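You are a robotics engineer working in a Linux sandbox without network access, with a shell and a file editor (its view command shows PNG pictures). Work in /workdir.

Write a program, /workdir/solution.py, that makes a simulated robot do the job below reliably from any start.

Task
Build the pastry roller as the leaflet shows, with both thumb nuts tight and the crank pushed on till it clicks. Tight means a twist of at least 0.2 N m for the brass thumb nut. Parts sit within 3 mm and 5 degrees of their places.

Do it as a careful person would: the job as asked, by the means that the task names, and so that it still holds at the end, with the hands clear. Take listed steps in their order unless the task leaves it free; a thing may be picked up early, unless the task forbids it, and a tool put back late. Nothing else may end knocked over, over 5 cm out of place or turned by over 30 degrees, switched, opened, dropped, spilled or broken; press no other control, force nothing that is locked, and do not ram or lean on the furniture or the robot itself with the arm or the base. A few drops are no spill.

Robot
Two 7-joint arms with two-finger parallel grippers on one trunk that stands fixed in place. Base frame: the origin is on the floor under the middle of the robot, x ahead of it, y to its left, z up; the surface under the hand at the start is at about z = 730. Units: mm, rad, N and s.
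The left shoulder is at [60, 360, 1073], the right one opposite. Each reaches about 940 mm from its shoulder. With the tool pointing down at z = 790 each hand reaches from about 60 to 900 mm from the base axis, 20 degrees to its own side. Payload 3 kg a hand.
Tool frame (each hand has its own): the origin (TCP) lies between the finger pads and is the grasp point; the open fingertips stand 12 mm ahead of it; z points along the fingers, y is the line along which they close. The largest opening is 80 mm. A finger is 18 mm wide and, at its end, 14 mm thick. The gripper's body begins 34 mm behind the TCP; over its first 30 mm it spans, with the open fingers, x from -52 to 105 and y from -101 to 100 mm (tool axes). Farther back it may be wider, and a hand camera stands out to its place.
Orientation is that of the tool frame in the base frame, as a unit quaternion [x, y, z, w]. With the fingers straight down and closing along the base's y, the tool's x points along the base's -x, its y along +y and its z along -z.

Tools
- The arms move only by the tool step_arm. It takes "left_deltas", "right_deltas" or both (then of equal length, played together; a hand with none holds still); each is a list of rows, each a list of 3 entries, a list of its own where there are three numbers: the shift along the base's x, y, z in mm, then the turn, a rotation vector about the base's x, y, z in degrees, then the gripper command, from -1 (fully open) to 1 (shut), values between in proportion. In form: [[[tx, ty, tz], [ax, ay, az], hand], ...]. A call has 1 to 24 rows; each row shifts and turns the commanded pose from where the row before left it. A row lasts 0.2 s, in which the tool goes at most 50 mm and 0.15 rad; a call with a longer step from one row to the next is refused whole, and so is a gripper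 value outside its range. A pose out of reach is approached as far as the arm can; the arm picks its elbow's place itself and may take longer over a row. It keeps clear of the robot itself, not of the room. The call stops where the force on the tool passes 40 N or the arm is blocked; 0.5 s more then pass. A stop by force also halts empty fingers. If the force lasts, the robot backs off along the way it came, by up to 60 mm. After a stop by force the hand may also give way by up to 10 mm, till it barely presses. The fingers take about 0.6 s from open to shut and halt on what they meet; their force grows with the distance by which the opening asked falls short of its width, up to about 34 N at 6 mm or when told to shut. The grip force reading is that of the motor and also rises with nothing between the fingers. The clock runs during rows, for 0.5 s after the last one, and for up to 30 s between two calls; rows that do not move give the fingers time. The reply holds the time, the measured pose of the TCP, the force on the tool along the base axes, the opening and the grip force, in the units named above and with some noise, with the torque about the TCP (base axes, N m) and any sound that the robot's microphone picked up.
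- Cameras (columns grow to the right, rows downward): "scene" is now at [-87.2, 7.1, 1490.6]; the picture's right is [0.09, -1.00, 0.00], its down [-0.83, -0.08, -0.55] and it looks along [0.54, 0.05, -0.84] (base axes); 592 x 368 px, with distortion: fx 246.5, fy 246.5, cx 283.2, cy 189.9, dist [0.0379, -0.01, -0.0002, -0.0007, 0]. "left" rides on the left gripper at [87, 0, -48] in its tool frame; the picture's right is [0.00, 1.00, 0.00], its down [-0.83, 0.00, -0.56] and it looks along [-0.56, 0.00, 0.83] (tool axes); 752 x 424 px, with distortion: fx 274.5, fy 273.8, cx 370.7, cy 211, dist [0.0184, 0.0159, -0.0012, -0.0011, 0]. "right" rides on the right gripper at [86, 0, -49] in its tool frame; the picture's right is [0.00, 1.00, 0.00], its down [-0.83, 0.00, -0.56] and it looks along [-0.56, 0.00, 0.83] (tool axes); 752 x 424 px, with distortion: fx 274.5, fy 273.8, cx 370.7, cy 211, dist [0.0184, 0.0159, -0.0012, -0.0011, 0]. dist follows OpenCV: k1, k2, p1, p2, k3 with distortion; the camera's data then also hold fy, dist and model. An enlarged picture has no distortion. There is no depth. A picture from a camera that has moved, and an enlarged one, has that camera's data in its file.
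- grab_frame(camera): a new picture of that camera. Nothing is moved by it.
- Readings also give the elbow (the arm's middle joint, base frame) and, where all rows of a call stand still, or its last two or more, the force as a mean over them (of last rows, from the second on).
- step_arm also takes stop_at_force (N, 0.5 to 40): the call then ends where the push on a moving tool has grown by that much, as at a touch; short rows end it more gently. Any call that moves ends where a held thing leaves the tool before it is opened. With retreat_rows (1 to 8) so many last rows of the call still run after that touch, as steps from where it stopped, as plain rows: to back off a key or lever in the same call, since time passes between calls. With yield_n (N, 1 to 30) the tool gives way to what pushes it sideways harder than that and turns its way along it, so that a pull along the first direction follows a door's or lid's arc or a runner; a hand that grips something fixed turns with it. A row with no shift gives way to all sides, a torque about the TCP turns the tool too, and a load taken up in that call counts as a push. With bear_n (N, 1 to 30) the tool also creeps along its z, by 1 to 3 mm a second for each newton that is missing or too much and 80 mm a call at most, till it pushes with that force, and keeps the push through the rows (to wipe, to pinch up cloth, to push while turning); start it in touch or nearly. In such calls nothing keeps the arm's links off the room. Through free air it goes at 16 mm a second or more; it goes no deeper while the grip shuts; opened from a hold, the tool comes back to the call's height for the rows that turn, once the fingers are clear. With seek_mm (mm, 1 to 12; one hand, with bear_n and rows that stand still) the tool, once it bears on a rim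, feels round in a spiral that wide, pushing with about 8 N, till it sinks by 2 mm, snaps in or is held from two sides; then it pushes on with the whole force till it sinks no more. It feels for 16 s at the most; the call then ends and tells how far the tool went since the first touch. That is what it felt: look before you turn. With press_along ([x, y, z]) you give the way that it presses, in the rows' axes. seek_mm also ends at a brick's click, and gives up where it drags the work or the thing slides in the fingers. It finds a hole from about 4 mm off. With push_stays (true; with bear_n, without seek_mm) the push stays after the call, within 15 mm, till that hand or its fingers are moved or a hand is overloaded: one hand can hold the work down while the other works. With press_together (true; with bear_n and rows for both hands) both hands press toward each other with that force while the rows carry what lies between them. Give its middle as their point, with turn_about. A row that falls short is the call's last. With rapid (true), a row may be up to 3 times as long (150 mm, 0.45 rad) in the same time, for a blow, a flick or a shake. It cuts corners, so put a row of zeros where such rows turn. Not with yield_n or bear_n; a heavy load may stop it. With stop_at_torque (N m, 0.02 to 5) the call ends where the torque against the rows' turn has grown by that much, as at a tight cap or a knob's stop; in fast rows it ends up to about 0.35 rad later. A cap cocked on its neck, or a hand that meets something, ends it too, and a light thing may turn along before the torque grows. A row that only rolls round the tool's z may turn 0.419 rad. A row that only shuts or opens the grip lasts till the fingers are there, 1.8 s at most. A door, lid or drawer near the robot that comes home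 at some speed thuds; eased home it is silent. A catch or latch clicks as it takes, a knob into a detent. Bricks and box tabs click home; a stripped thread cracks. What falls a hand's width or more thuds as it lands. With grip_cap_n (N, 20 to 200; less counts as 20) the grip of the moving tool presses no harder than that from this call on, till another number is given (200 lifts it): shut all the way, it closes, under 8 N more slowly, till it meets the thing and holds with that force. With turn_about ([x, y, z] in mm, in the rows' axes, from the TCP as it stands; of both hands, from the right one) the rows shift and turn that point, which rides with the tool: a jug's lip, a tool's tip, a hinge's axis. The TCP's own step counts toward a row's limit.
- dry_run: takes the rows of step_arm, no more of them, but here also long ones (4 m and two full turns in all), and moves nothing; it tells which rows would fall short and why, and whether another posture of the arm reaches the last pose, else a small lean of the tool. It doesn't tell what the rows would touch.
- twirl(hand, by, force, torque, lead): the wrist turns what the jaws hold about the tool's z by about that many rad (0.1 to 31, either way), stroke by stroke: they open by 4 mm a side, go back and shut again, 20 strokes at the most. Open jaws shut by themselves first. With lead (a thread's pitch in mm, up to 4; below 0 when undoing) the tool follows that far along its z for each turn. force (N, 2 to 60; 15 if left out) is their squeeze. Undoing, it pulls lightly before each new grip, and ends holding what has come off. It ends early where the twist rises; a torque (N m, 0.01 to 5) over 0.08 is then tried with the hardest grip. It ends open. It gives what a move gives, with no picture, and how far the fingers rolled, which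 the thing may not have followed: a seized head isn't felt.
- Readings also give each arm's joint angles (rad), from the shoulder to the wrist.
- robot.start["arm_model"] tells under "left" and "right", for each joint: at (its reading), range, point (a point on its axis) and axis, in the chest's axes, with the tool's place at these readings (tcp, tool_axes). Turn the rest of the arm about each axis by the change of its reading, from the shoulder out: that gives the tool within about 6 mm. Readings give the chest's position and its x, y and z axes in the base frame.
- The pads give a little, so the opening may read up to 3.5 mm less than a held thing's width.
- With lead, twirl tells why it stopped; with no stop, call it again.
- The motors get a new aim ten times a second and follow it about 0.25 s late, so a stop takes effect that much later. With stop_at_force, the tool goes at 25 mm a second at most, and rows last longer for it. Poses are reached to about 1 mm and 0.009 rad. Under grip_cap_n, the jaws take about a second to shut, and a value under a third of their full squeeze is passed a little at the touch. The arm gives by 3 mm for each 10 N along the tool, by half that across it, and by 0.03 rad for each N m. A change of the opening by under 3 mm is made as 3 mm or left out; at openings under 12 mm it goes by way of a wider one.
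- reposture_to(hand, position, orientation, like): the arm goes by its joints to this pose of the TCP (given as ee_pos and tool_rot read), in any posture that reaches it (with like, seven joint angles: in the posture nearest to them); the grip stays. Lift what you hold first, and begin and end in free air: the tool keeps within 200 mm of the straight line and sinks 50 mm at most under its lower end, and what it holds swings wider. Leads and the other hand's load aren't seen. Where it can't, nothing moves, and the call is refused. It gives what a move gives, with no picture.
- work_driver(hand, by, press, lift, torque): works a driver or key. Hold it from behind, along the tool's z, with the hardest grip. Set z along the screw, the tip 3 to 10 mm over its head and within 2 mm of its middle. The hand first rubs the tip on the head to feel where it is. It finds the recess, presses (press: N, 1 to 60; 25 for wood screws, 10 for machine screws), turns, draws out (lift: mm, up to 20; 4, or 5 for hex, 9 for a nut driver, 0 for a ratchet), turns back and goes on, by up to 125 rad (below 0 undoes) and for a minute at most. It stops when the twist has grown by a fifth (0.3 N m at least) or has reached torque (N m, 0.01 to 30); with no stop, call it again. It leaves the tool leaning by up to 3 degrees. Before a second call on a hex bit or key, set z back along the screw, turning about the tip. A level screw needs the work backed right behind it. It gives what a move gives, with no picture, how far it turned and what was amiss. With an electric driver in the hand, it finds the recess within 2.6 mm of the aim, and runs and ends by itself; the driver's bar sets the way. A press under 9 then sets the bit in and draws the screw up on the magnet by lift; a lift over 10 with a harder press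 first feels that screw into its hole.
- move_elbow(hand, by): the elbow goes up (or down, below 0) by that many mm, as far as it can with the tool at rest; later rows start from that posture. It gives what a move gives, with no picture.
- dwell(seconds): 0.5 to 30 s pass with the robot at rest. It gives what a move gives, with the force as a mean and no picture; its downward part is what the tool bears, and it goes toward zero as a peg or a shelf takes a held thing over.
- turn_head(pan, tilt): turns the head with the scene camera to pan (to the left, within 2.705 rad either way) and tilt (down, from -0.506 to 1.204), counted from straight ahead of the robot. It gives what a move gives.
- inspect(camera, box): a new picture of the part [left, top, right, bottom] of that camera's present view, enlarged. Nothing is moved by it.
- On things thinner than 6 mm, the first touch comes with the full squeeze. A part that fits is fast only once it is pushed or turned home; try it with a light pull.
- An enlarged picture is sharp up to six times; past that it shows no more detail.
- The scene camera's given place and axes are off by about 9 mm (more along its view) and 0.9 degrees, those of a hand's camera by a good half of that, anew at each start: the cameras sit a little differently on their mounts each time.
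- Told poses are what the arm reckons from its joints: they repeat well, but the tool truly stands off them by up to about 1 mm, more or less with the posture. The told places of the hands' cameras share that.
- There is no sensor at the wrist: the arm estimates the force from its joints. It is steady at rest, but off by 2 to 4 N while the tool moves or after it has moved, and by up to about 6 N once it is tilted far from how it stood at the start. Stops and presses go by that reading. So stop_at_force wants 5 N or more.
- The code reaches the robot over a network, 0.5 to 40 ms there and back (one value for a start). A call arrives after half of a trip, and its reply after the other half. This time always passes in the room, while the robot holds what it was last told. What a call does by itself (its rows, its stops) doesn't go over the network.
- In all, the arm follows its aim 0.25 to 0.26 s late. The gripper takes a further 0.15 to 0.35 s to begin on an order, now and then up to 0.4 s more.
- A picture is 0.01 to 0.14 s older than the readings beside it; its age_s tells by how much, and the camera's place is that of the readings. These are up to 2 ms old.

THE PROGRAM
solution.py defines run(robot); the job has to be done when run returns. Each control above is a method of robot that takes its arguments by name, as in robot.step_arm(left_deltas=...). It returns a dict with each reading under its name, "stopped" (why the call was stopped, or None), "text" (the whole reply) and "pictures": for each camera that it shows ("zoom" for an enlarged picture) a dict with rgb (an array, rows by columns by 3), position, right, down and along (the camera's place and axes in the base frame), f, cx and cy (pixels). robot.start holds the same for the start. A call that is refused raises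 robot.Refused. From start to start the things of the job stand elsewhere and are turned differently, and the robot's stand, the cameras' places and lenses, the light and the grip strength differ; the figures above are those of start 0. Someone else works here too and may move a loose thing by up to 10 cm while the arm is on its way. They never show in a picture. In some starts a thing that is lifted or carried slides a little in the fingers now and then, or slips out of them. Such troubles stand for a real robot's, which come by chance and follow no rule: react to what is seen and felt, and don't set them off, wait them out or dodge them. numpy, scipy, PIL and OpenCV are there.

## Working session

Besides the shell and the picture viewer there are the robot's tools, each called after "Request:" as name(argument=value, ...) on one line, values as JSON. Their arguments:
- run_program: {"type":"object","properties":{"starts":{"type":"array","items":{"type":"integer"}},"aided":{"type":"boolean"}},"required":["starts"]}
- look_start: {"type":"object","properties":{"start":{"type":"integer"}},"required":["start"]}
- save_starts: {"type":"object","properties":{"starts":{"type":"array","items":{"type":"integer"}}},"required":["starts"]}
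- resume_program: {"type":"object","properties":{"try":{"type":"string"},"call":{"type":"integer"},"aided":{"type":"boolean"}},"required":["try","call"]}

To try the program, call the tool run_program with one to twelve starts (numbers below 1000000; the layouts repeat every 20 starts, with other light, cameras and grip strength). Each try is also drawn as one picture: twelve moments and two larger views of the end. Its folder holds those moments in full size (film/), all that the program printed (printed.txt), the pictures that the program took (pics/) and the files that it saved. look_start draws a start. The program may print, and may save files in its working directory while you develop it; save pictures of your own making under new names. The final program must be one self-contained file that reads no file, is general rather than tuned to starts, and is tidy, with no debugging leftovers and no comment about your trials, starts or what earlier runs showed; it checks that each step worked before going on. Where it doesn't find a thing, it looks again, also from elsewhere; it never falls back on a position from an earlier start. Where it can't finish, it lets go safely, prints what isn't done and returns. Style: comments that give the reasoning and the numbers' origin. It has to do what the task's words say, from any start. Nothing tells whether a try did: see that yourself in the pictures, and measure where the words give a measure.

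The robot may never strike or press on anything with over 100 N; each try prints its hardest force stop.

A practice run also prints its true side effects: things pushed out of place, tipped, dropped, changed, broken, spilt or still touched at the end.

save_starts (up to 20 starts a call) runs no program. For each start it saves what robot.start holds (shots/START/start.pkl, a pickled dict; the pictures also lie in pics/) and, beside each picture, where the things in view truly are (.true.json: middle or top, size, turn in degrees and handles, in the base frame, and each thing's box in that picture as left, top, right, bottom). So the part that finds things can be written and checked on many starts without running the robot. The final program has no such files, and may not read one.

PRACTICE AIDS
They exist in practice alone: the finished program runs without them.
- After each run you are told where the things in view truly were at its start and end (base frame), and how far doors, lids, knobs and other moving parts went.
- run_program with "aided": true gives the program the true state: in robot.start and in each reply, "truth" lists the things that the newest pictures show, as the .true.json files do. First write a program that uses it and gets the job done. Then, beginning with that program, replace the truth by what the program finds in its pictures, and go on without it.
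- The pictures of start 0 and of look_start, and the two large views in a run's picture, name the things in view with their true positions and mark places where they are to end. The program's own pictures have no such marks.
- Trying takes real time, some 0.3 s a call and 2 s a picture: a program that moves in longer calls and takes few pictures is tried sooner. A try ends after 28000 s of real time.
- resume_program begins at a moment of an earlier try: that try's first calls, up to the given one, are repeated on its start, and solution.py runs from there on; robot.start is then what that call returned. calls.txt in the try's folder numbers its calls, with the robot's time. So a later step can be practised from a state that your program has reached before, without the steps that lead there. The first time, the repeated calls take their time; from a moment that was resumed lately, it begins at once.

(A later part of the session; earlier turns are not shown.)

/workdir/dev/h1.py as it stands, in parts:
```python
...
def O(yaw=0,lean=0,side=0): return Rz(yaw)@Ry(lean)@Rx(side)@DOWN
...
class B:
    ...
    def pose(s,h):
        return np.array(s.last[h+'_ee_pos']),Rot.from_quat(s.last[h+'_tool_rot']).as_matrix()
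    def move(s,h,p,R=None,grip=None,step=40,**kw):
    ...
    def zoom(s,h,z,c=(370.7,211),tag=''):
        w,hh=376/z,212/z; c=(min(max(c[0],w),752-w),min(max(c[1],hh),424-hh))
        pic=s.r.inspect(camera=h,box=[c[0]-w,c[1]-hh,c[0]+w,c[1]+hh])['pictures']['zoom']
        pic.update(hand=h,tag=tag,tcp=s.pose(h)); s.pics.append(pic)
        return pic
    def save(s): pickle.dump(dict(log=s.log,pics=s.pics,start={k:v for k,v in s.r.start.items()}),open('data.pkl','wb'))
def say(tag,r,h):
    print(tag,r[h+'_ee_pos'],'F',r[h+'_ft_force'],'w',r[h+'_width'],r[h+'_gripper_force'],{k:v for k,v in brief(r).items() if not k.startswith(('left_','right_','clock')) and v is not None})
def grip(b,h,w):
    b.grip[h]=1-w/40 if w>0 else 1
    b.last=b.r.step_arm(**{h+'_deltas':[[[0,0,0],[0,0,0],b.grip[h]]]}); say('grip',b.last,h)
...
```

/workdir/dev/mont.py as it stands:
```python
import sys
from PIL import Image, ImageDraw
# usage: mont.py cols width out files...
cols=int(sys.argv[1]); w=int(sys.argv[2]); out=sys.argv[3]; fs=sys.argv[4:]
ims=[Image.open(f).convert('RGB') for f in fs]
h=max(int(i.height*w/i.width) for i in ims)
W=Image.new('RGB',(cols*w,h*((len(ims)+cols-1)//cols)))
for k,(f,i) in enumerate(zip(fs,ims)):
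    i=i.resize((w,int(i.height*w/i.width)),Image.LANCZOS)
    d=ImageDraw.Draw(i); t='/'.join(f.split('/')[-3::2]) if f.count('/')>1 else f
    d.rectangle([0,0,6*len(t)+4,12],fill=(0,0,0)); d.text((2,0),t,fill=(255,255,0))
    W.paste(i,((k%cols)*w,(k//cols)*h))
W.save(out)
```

View /tmp/a.png

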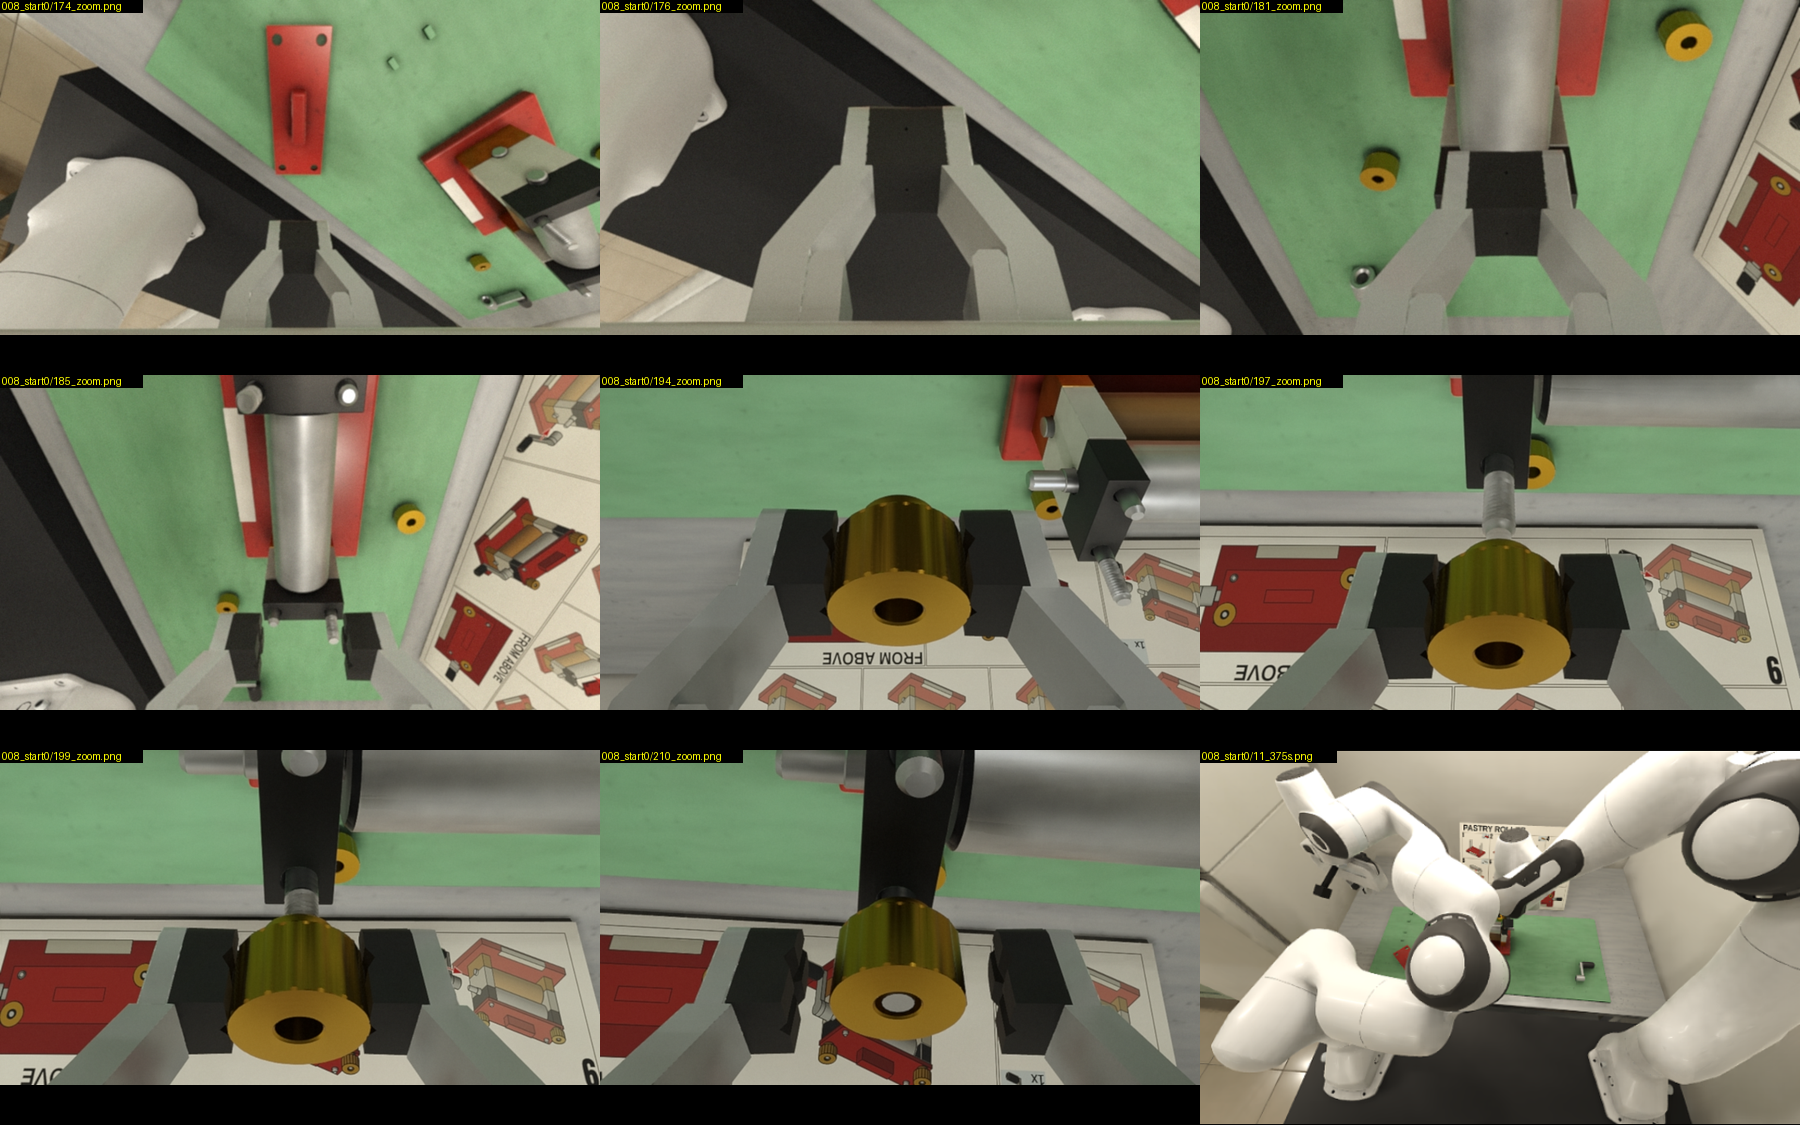

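```bash
cd /workdir; tail -3 runs/008_start0/calls.txt; cat dev/h1.py - > solution.py <<'EOF'
def run(robot):
    b=B(robot); h='right'; b.grip[h]=0.0
    b.move(h,[445,-13,950],O(0),grip=-1)
    b.last=robot.reposture_to(hand='left',position=[400,400,1050],orientation=[0,1,0,0],like=[0.08,-0.64,-0.2,2.72,-0.13,1.05,0]); say('repost',b.last,'left'); print(b.last['clock'],b.last['left_joint angles'])
    b.move(h,[400,-304,950],O(45)); b.move(h,[348,-304,900],O(90,10),grip=0)
    b.move(h,[348,-304,790]); b.move(h,[348,-304,751],step=10); grip(b,h,0)
    b.move(h,[400,-304,850]); b.zoom(h,1,tag='held')
    x=424.5+53.5; y=-47-0.9-45.5
    b.move(h,[x,y-30,850],O(90,10));  b.move(h,[x,y-10,825],O(90,10)); b.zoom(h,1,tag='hover')
    b.v=True
    for k in range(0,26,2):
        b.move(h,[x,y+k,825],O(90,10)); say(k,b.last,h)
        if k in(4,12,20): b.zoom(h,1.5,(450,250),tag='in')
        if abs(b.last[h+'_ft_force'][1])>10: break
    b.zoom(h,1.5,(450,250),tag='in')
    grip(b,h,50); b.zoom(h,1,tag='rel'); b.last=robot.dwell(seconds=3); say('dw',b.last,h); b.zoom(h,1,tag='rel')
    b.save()
EOF
```

```text
175 363.0 s inspect
176 375.1 s twirl
177 375.1 s inspect
```

Request:
resume_program(try="008_start0", call=177)

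```text
start 0: the program ran to its end; ended at 406 s after 32 calls; force stops 1, the hardest at 40 N; side effects: none; picture: runs/009_start0/film.png
truly, at the start (base frame, mm): bronze seat block middle [572.0, -419.0, 744.0], turned 104.0 degrees; bronze seat block middle [464.0, -395.0, 744.0], turned 107.0 degrees; white spacer block middle [290.0, 104.0, 759.0], turned 147.0 degrees; white spacer block middle [322.0, 1.0, 759.0], turned -59.0 degrees; black cover block middle [262.0, -101.0, 751.0], turned 158.0 degrees; black cover block middle [534.0, -108.0, 751.0], turned -175.0 degrees; wooden roller middle [511.0, 312.0, 758.0], turned 180.0 degrees; steel drive roller middle [421.0, 301.0, 758.0], turned 180.0 degrees; red top plate middle [303.0, 296.0, 750.0], turned 45.0 degrees; brass thumb nut middle [336.0, -110.0, 748.0], turned 73.0 degrees; brass thumb nut middle [529.0, 6.0, 748.0], turned -50.0 degrees; roller crank middle [321.0, -291.0, 749.0], turned 0.0 degrees; roller base middle [425.0, 57.0, 806.0], turned -90.0 degrees; roller leaflet middle [696.0, -39.0, 863.0], turned -90.0 degrees; green prep board middle [395.0, 37.0, 737.0], turned -90.0 degrees
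truly, at the end (base frame, mm): bronze seat block middle [425.0, -13.0, 768.0], turned 90.0 degrees; bronze seat block middle [425.0, 127.0, 768.0], turned 89.0 degrees; white spacer block middle [425.0, 127.0, 803.0], turned 90.0 degrees; white spacer block middle [425.0, -13.0, 803.0], turned -90.0 degrees; black cover block middle [425.0, 127.0, 836.0], turned 90.0 degrees; black cover block middle [426.0, -14.0, 836.0], turned -90.0 degrees; wooden roller middle [426.0, 56.0, 782.0], turned 180.0 degrees; steel drive roller middle [426.0, 48.0, 823.0], turned -180.0 degrees; red top plate middle [303.0, 296.0, 750.0], turned 45.0 degrees; brass thumb nut middle [445.0, -13.0, 865.0], turned 24.0 degrees; brass thumb nut middle [529.0, 6.0, 748.0], turned -50.0 degrees; roller crank middle [398.0, -65.0, 749.0], turned 160.0 degrees; roller base middle [425.0, 57.0, 806.0], turned -90.0 degrees; green prep board middle [395.0, 37.0, 737.0], turned -90.0 degrees; roller leaflet middle [696.0, -39.0, 863.0], turned -90.0 degrees
 -0.5] [0.02 0.26 0.22] [1.6, 0.8, 2.1] 20.8 []
0 [477.6, -93.9, 824.5] F [1.6, 0.8, 2.1] w 20.8 33.7 {'stops so far': '1, the hardest at 40 N'}
move right [478.  -91.4 825. ] err [0.4 0.  1. ] [ 0.02 -0.28 -0.38] [0.5, 0.6, 1.5] 20.8 []
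2 [478.4, -91.4, 826.0] F [0.5, 0.6, 1.5] w 20.8 33.6 {'stops so far': '1, the hardest at 40 N'}
move right [478.  -89.4 825. ] err [ 0.1  0.1 -0.2] [0.02 0.26 0.22] [-1.1, 1.3, -1.0] 20.8 []
4 [478.1, -89.3, 824.8] F [-1.1, 1.3, -1.0] w 20.8 33.8 {'stops so far': '1, the hardest at 40 N'}
move right [478.  -87.4 825. ] err [ 0.2 -0.7  0. ] [ 0.1  -0.14  0.26] [-1.0, -0.6, 1.4] 20.8 []
6 [478.2, -88.1, 825.0] F [-1.0, -0.6, 1.4] w 20.8 33.6 {'stops so far': '1, the hardest at 40 N'}
move right [478.  -85.4 825. ] err [-0.3  1.   0.1] [ 0.18 -0.25 -0.06] [-1.1, -1.1, 0.7] 20.8 []
8 [477.7, -84.4, 825.1] F [-1.1, -1.1, 0.7] w 20.8 34.2 {'stops so far': '1, the hardest at 40 N'}
move right [478.  -83.4 825. ] err [-0.3 -0.2  0.1] [-0.39  0.31 -0.19] [-1.2, -0.7, 0.7] 20.8 []
10 [477.7, -83.6, 825.1] F [-1.2, -0.7, 0.7] w 20.8 33.9 {'stops so far': '1, the hardest at 40 N'}
move right [478.  -81.4 825. ] err [0.3 0.1 0.1] [ 0.18 -0.09 -0.07] [-2.0, 1.2, 1.3] 20.8 []
12 [478.3, -81.3, 825.1] F [-2.0, 1.2, 1.3] w 20.8 34.0 {'stops so far': '1, the hardest at 40 N'}
move right [478.  -79.4 825. ] err [ 0.  -0.4  0. ] [-0.23  0.    0.  ] [-1.5, 0.4, 1.3] 20.8 []
14 [478.0, -79.8, 825.0] F [-1.5, 0.4, 1.3] w 20.8 34.0 {'stops so far': '1, the hardest at 40 N'}
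move right [478.  -77.4 825. ] err [-0.2  0.  -0.1] [ 0.26 -0.01 -0.08] [-1.2, -0.3, 0.6] 20.8 []
16 [477.8, -77.4, 824.9] F [-1.2, -0.3, 0.6] w 20.8 34.6 {'stops so far': '1, the hardest at 40 N'}
move right [478.  -75.4 825. ] err [-0.1 -1.  -0.2] [-0.31  0.24 -0.02] [-0.1, -3.2, 1.1] 20.8 []
18 [477.9, -76.4, 824.8] F [-0.1, -3.2, 1.1] w 20.8 34.5 {'stops so far': '1, the hardest at 40 N'}
move right [478.  -73.4 825. ] err [ 0.7 -2.5 -0.2] [-0.14  0.1   0.24] [-1.5, -6.2, 2.4] 20.8 []
20 [478.7, -75.9, 824.8] F [-1.5, -6.2, 2.4] w 20.8 33.8 {'stops so far': '1, the hardest at 40 N'}
move right [478.  -71.4 825. ] err [ 1.  -3.1 -0.3] [-0.06  0.02  0.24] [2.1, -15.1, 3.4] 20.8 []
22 [479.0, -74.5, 824.7] F [2.1, -15.1, 3.4] w 20.8 34.4 {'stops so far': '1, the hardest at 40 N'}
grip [479.0, -75.8, 824.2] F [-0.6, 1.1, 2.5] w 49.9 0.0 {'stops so far': '1, the hardest at 40 N'}
dw [479.0, -75.8, 824.2] F [-0.6, 1.2, 2.5] w 49.9 0.1 {'stops so far': '1, the hardest at 40 N'}
```

```bash
cd /workdir; cut -c1-250 runs/009_start0/printed.txt | head -9; P=runs/009_start0/pics; L=($(ls $P/*zoom.png)); echo ${#L[@]}; python3 dev/mont.py 3 600 /tmp/a.png ${L[@]: -8}  runs/009_start0/film/11*
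```

```text
repost [399.6, 399.7, 1050.3] F [-1.6, -0.5, 0.9] w 30.1 0.1 {}
379.8 [0.093, -0.644, -0.202, 2.721, -0.138, 1.058, -0.005]
grip [346.6, -304.4, 752.0] F [-1.5, 0.6, 2.4] w 20.8 34.2 {'stopped': 'stopped in row 1 (right hand): the force on the tool passed its limit at 40 N (the readings are from after the stop); the commanded pose is now the measured one', 'stops so far':
move right [478.  -93.4 825. ] err [-0.4 -0.5 -0.5] [0.02 0.26 0.22] [1.6, 0.8, 2.1] 20.8 []
0 [477.6, -93.9, 824.5] F [1.6, 0.8, 2.1] w 20.8 33.7 {'stops so far': '1, the hardest at 40 N'}
move right [478.  -91.4 825. ] err [0.4 0.  1. ] [ 0.02 -0.28 -0.38] [0.5, 0.6, 1.5] 20.8 []
2 [478.4, -91.4, 826.0] F [0.5, 0.6, 1.5] w 20.8 33.6 {'stops so far': '1, the hardest at 40 N'}
move right [478.  -89.4 825. ] err [ 0.1  0.1 -0.2] [0.02 0.26 0.22] [-1.1, 1.3, -1.0] 20.8 []
4 [478.1, -89.3, 824.8] F [-1.1, 1.3, -1.0] w 20.8 33.8 {'stops so far': '1, the hardest at 40 N'}
9
```

View /tmp/a.png

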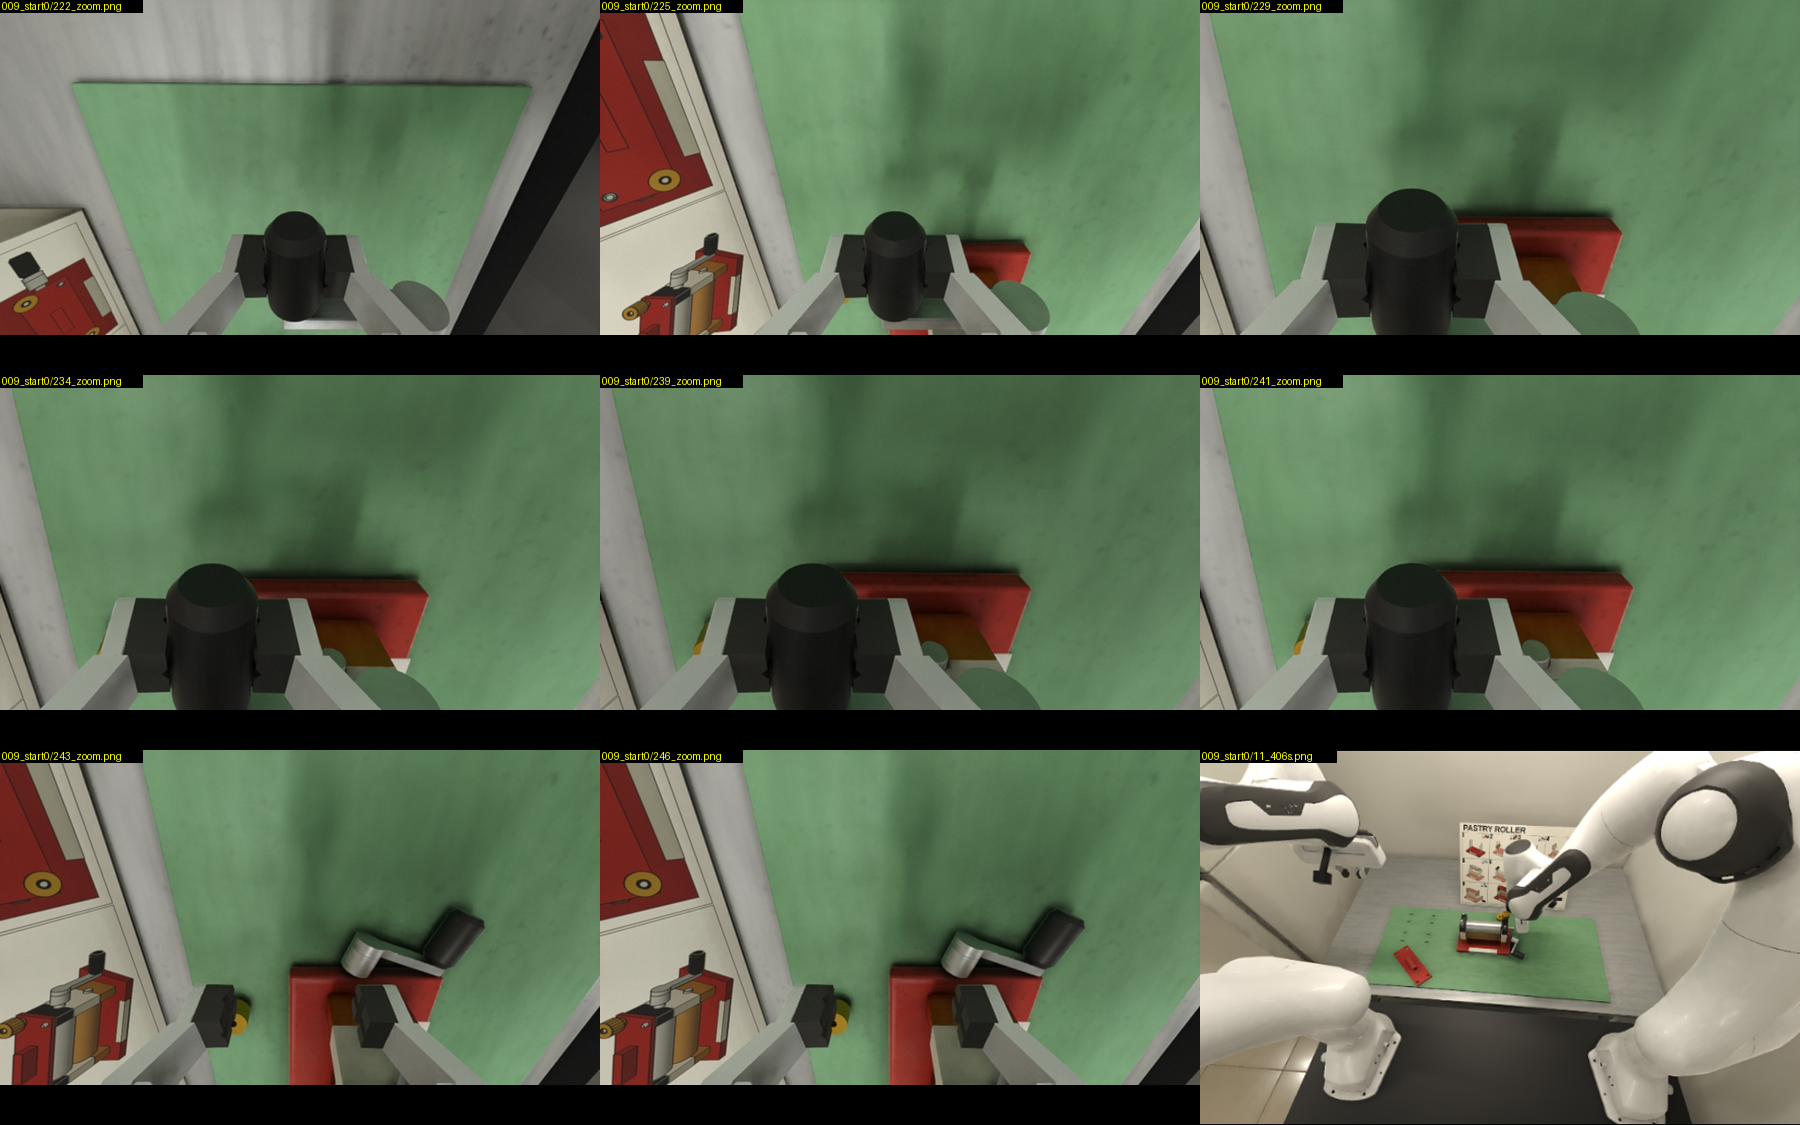

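```bash
cd /workdir; cat dev/h1.py - > solution.py <<'EOF'
def run(robot):
    b=B(robot); h='right'; b.grip[h]=0.0
    b.move(h,[445,-13,950],O(0),grip=-1)
    b.last=robot.reposture_to(hand='left',position=[400,400,1050],orientation=[0,1,0,0],like=[0.08,-0.64,-0.2,2.72,-0.13,1.05,0])
    for lean,g in((0,0),(0,1),(20,0),(-20,0),(45,0)):
        b.move(h,[450,-230,850],O(0,lean),grip=g); b.move(h,[450,-230,760],O(0,lean)); b.move(h,[450,-230,740],O(0,lean),step=2,stop_at_force=6); print(lean,g,b.last['right_ee_pos'],b.last['right_ft_force'])
    b.move(h,[450,-230,850],O(0,0))
    b.move(h,[400,-264,900],O(45)); 
    R=O(90,-15)
    p=np.array([294.4,-264.8,754.5])
    r=robot.dry_run(right_deltas=[[(p+[0,0,60]-b.pose(h)[0]).tolist(),np.degrees(Rot.from_matrix(R@b.pose(h)[1].T).as_rotvec()).tolist(),0],[[0,0,-60],[0,0,0],0]]); print(r['text'])
    # bring it nearer first
    b.move(h,[348,-304,900],O(90,0),grip=0)
    b.move(h,[348,-304,790]); b.move(h,[348,-304,754],step=10); say('at',b.last,h); grip(b,h,0); b.move(h,[348,-304,790]); b.move(h,[448,-304,790]); b.move(h,[448,-304,754.5],step=10); grip(b,h,40); b.move(h,[448,-304,820])
    p[0]+=100
    b.move(h,p+[0,0,50],R); b.move(h,p,R,step=10); say('at',b.last,h); b.zoom(h,1,tag='held'); grip(b,h,0); b.move(h,p+[0,0,50],R); b.zoom(h,1,tag='held')
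    x=424.5; y=-46-0.9-6; z=828.5
    b.move(h,[x,y-40,850],R);  b.move(h,[x,y-8,z],R); b.zoom(h,1,tag='hover')
    for k in [0,4,8,12]+list(range(15,32,2)):
        b.move(h,[x,y+k,z],R); say(k,b.last,h)
        if k in(12,19): b.zoom(h,1.5,(370,250),tag='in')
        if abs(b.last[h+'_ft_force'][1])>32 or 'click' in b.last['text'] or b.last['stopped']: break
    b.zoom(h,1.5,(370,250),tag='in')
    if 'click' in b.last['text']:
      grip(b,h,50); b.zoom(h,1,tag='rel'); b.move(h,[x,y-60,900],R); b.last=robot.dwell(seconds=3); say('dw',b.last,h); b.zoom(h,1,tag='rel')
    b.save()
EOF
```

```text
(no output)
```

Request:
resume_program(try="008_start0", call=177)

```text
start 0: the program ran to its end; ended at 443 s after 54 calls; force stops 0; side effects: roller drive is still touched; picture: runs/010_start0/film.png
truly, at the start (base frame, mm): bronze seat block middle [572.0, -419.0, 744.0], turned 104.0 degrees; bronze seat block middle [464.0, -395.0, 744.0], turned 107.0 degrees; white spacer block middle [290.0, 104.0, 759.0], turned 147.0 degrees; white spacer block middle [322.0, 1.0, 759.0], turned -59.0 degrees; black cover block middle [262.0, -101.0, 751.0], turned 158.0 degrees; black cover block middle [534.0, -108.0, 751.0], turned -175.0 degrees; wooden roller middle [511.0, 312.0, 758.0], turned 180.0 degrees; steel drive roller middle [421.0, 301.0, 758.0], turned 180.0 degrees; red top plate middle [303.0, 296.0, 750.0], turned 45.0 degrees; brass thumb nut middle [336.0, -110.0, 748.0], turned 73.0 degrees; brass thumb nut middle [529.0, 6.0, 748.0], turned -50.0 degrees; roller crank middle [321.0, -291.0, 749.0], turned 0.0 degrees; roller base middle [425.0, 57.0, 806.0], turned -90.0 degrees; roller leaflet middle [696.0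, -39.0, 863.0], turned -90.0 degrees; green prep board middle [395.0, 37.0, 737.0], turned -90.0 degrees
truly, at the end (base frame, mm): bronze seat block middle [424.0, 18.0, 768.0], turned 89.0 degrees; bronze seat block middle [425.0, 157.0, 768.0], turned 89.0 degrees; white spacer block middle [426.0, 158.0, 803.0], turned 90.0 degrees; white spacer block middle [425.0, 17.0, 803.0], turned -90.0 degrees; black cover block middle [425.0, 158.0, 837.0], turned 90.0 degrees; black cover block middle [425.0, 17.0, 837.0], turned -90.0 degrees; wooden roller middle [425.0, 87.0, 782.0], turned 180.0 degrees; steel drive roller middle [426.0, 79.0, 824.0], turned -179.0 degrees; red top plate middle [303.0, 296.0, 750.0], turned 45.0 degrees; brass thumb nut middle [444.0, 18.0, 865.0], turned 23.0 degrees; brass thumb nut middle [529.0, 6.0, 748.0], turned -50.0 degrees; green prep board middle [395.0, 37.0, 737.0], turned -90.0 degrees; roller base middle [425.0, 88.0, 806.0], turned -90.0 degrees; roller leaflet middle [696.0, -39.0, 863.0], turned -90.0 degrees
hand): the force on the tool changed by as much as was asked; the commanded pose now lies on the row's line, as far along as the tool got
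move right [ 450 -230  740] err [ 0.1  0.1 12.7] [ 0.02 -0.08  0.11] [0.6, 0.6, 1.5] 40.0 []
20 0 [450.1, -229.9, 752.7] [0.6, 0.6, 1.5]
STOP stopped in row 7 (right hand): the force on the tool changed by as much as was asked; the commanded pose now lies on the row's line, as far along as the tool got
move right [ 450 -230  740] err [ 0.4 -0.2 12.5] [0.11 0.19 0.02] [-0.9, 1.6, 1.4] 40.0 []
-20 0 [450.4, -230.2, 752.5] [-0.9, 1.6, 1.4]
STOP stopped in row 6 (right hand): the force on the tool changed by as much as was asked; the commanded pose now lies on the row's line, as far along as the tool got
move right [ 450 -230  740] err [-0.4  0.7 13.2] [-0.11  0.03  0.04] [-1.2, -0.8, 3.2] 40.0 []
45 0 [449.6, -229.3, 753.2] [-1.2, -0.8, 3.2]
every row is in reach
at [347.8, -304.2, 754.4] F [-0.3, 2.3, 2.3] w 40.0 0.0 {}
grip [347.9, -304.0, 754.4] F [-0.1, 2.5, 2.4] w 20.8 34.6 {}
STOP stopped in row 1 (right hand): the held thing left the tool; the commanded pose is now the measured one
grip [448.2, -304.5, 754.3] F [-1.1, 2.4, 0.0] w 40.0 0.0 {}
at [394.4, -265.0, 754.7] F [-0.7, 1.8, 1.4] w 40.0 0.1 {}
grip [394.5, -264.8, 754.6] F [-0.5, 1.6, 1.4] w 0.0 26.3 {}
move right [424.5 -52.9 828.5] err [ 0.2 -3.7 -0.5] [-0.22  0.01 -0.08] [-0.4, -9.6, -0.7] 0.0 []
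0 [424.7, -56.6, 828.0] F [-0.4, -9.6, -0.7] w 0.0 26.5 {}
move right [424.5 -48.9 828.5] err [ 0.5 -7.4 -0.2] [-0.7   0.05 -0.4 ] [-1.9, -25.0, -0.7] 0.0 []
4 [425.0, -56.3, 828.3] F [-1.9, -25.0, -0.7] w 0.0 26.4 {}
8 [424.2, -42.1, 828.2] F [0.2, -18.8, -1.4] w 0.0 26.8 {}
12 [424.7, -42.0, 828.5] F [0.2, -20.6, -3.4] w 0.0 26.2 {}
15 [423.9, -35.6, 828.4] F [-0.1, -16.7, -2.6] w 0.0 26.3 {}
17 [424.3, -35.6, 828.7] F [-1.7, -17.4, -1.4] w 0.0 27.2 {}
19 [424.3, -35.3, 828.4] F [-1.8, -20.4, -3.1] w 0.0 26.1 {}
21 [426.3, -34.1, 828.6] F [-0.6, -24.6, -4.1] w 0.0 26.0 {}
move right [424.5 -29.9 828.5] err [-0.8  3.9  0.3] [ 0.61 -0.03  0.24] [1.2, -16.0, -2.0] 0.0 []
23 [423.7, -26.0, 828.8] F [1.2, -16.0, -2.0] w 0.0 26.6 {}
25 [423.9, -26.0, 828.5] F [-0.3, -11.3, -2.1] w 0.0 26.2 {}
27 [424.0, -25.9, 828.5] F [-0.3, -11.3, -2.1] w 0.0 26.4 {}
29 [424.5, -25.9, 828.0] F [-4.1, -16.4, -2.5] w 0.0 26.0 {}
move right [424.5 -21.9 828.5] err [ 0.1 -3.8 -0.4] [-0.22  0.17 -0.06] [-4.9, -23.3, -2.3] 0.0 []
31 [424.6, -25.7, 828.1] F [-4.9, -23.3, -2.3] w 0.0 26.4 {}
```

```bash
cd /workdir; ls; ls src dev runs; wc -l src/*.py dev/*.py solution.py
```

```text
dev
pics
runs
shots
solution.py
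src
start0
dev:
h0.py
h1.py
ikfit.py
measure.py
mont.py
shapefit.py
shapes2.py
util.py

runs:
002_start0
003_start0
004_start0
005_start0
006_start0
007_start0
008_start0
009_start0
010_start0

src:
10_geometry.py
30_fit.py
  163 src/10_geometry.py
  139 src/30_fit.py
   37 dev/h0.py
   50 dev/h1.py
   26 dev/ikfit.py
   43 dev/measure.py
   13 dev/mont.py
   40 dev/shapefit.py
   36 dev/shapes2.py
   24 dev/util.py
   76 solution.py
  647 total
```

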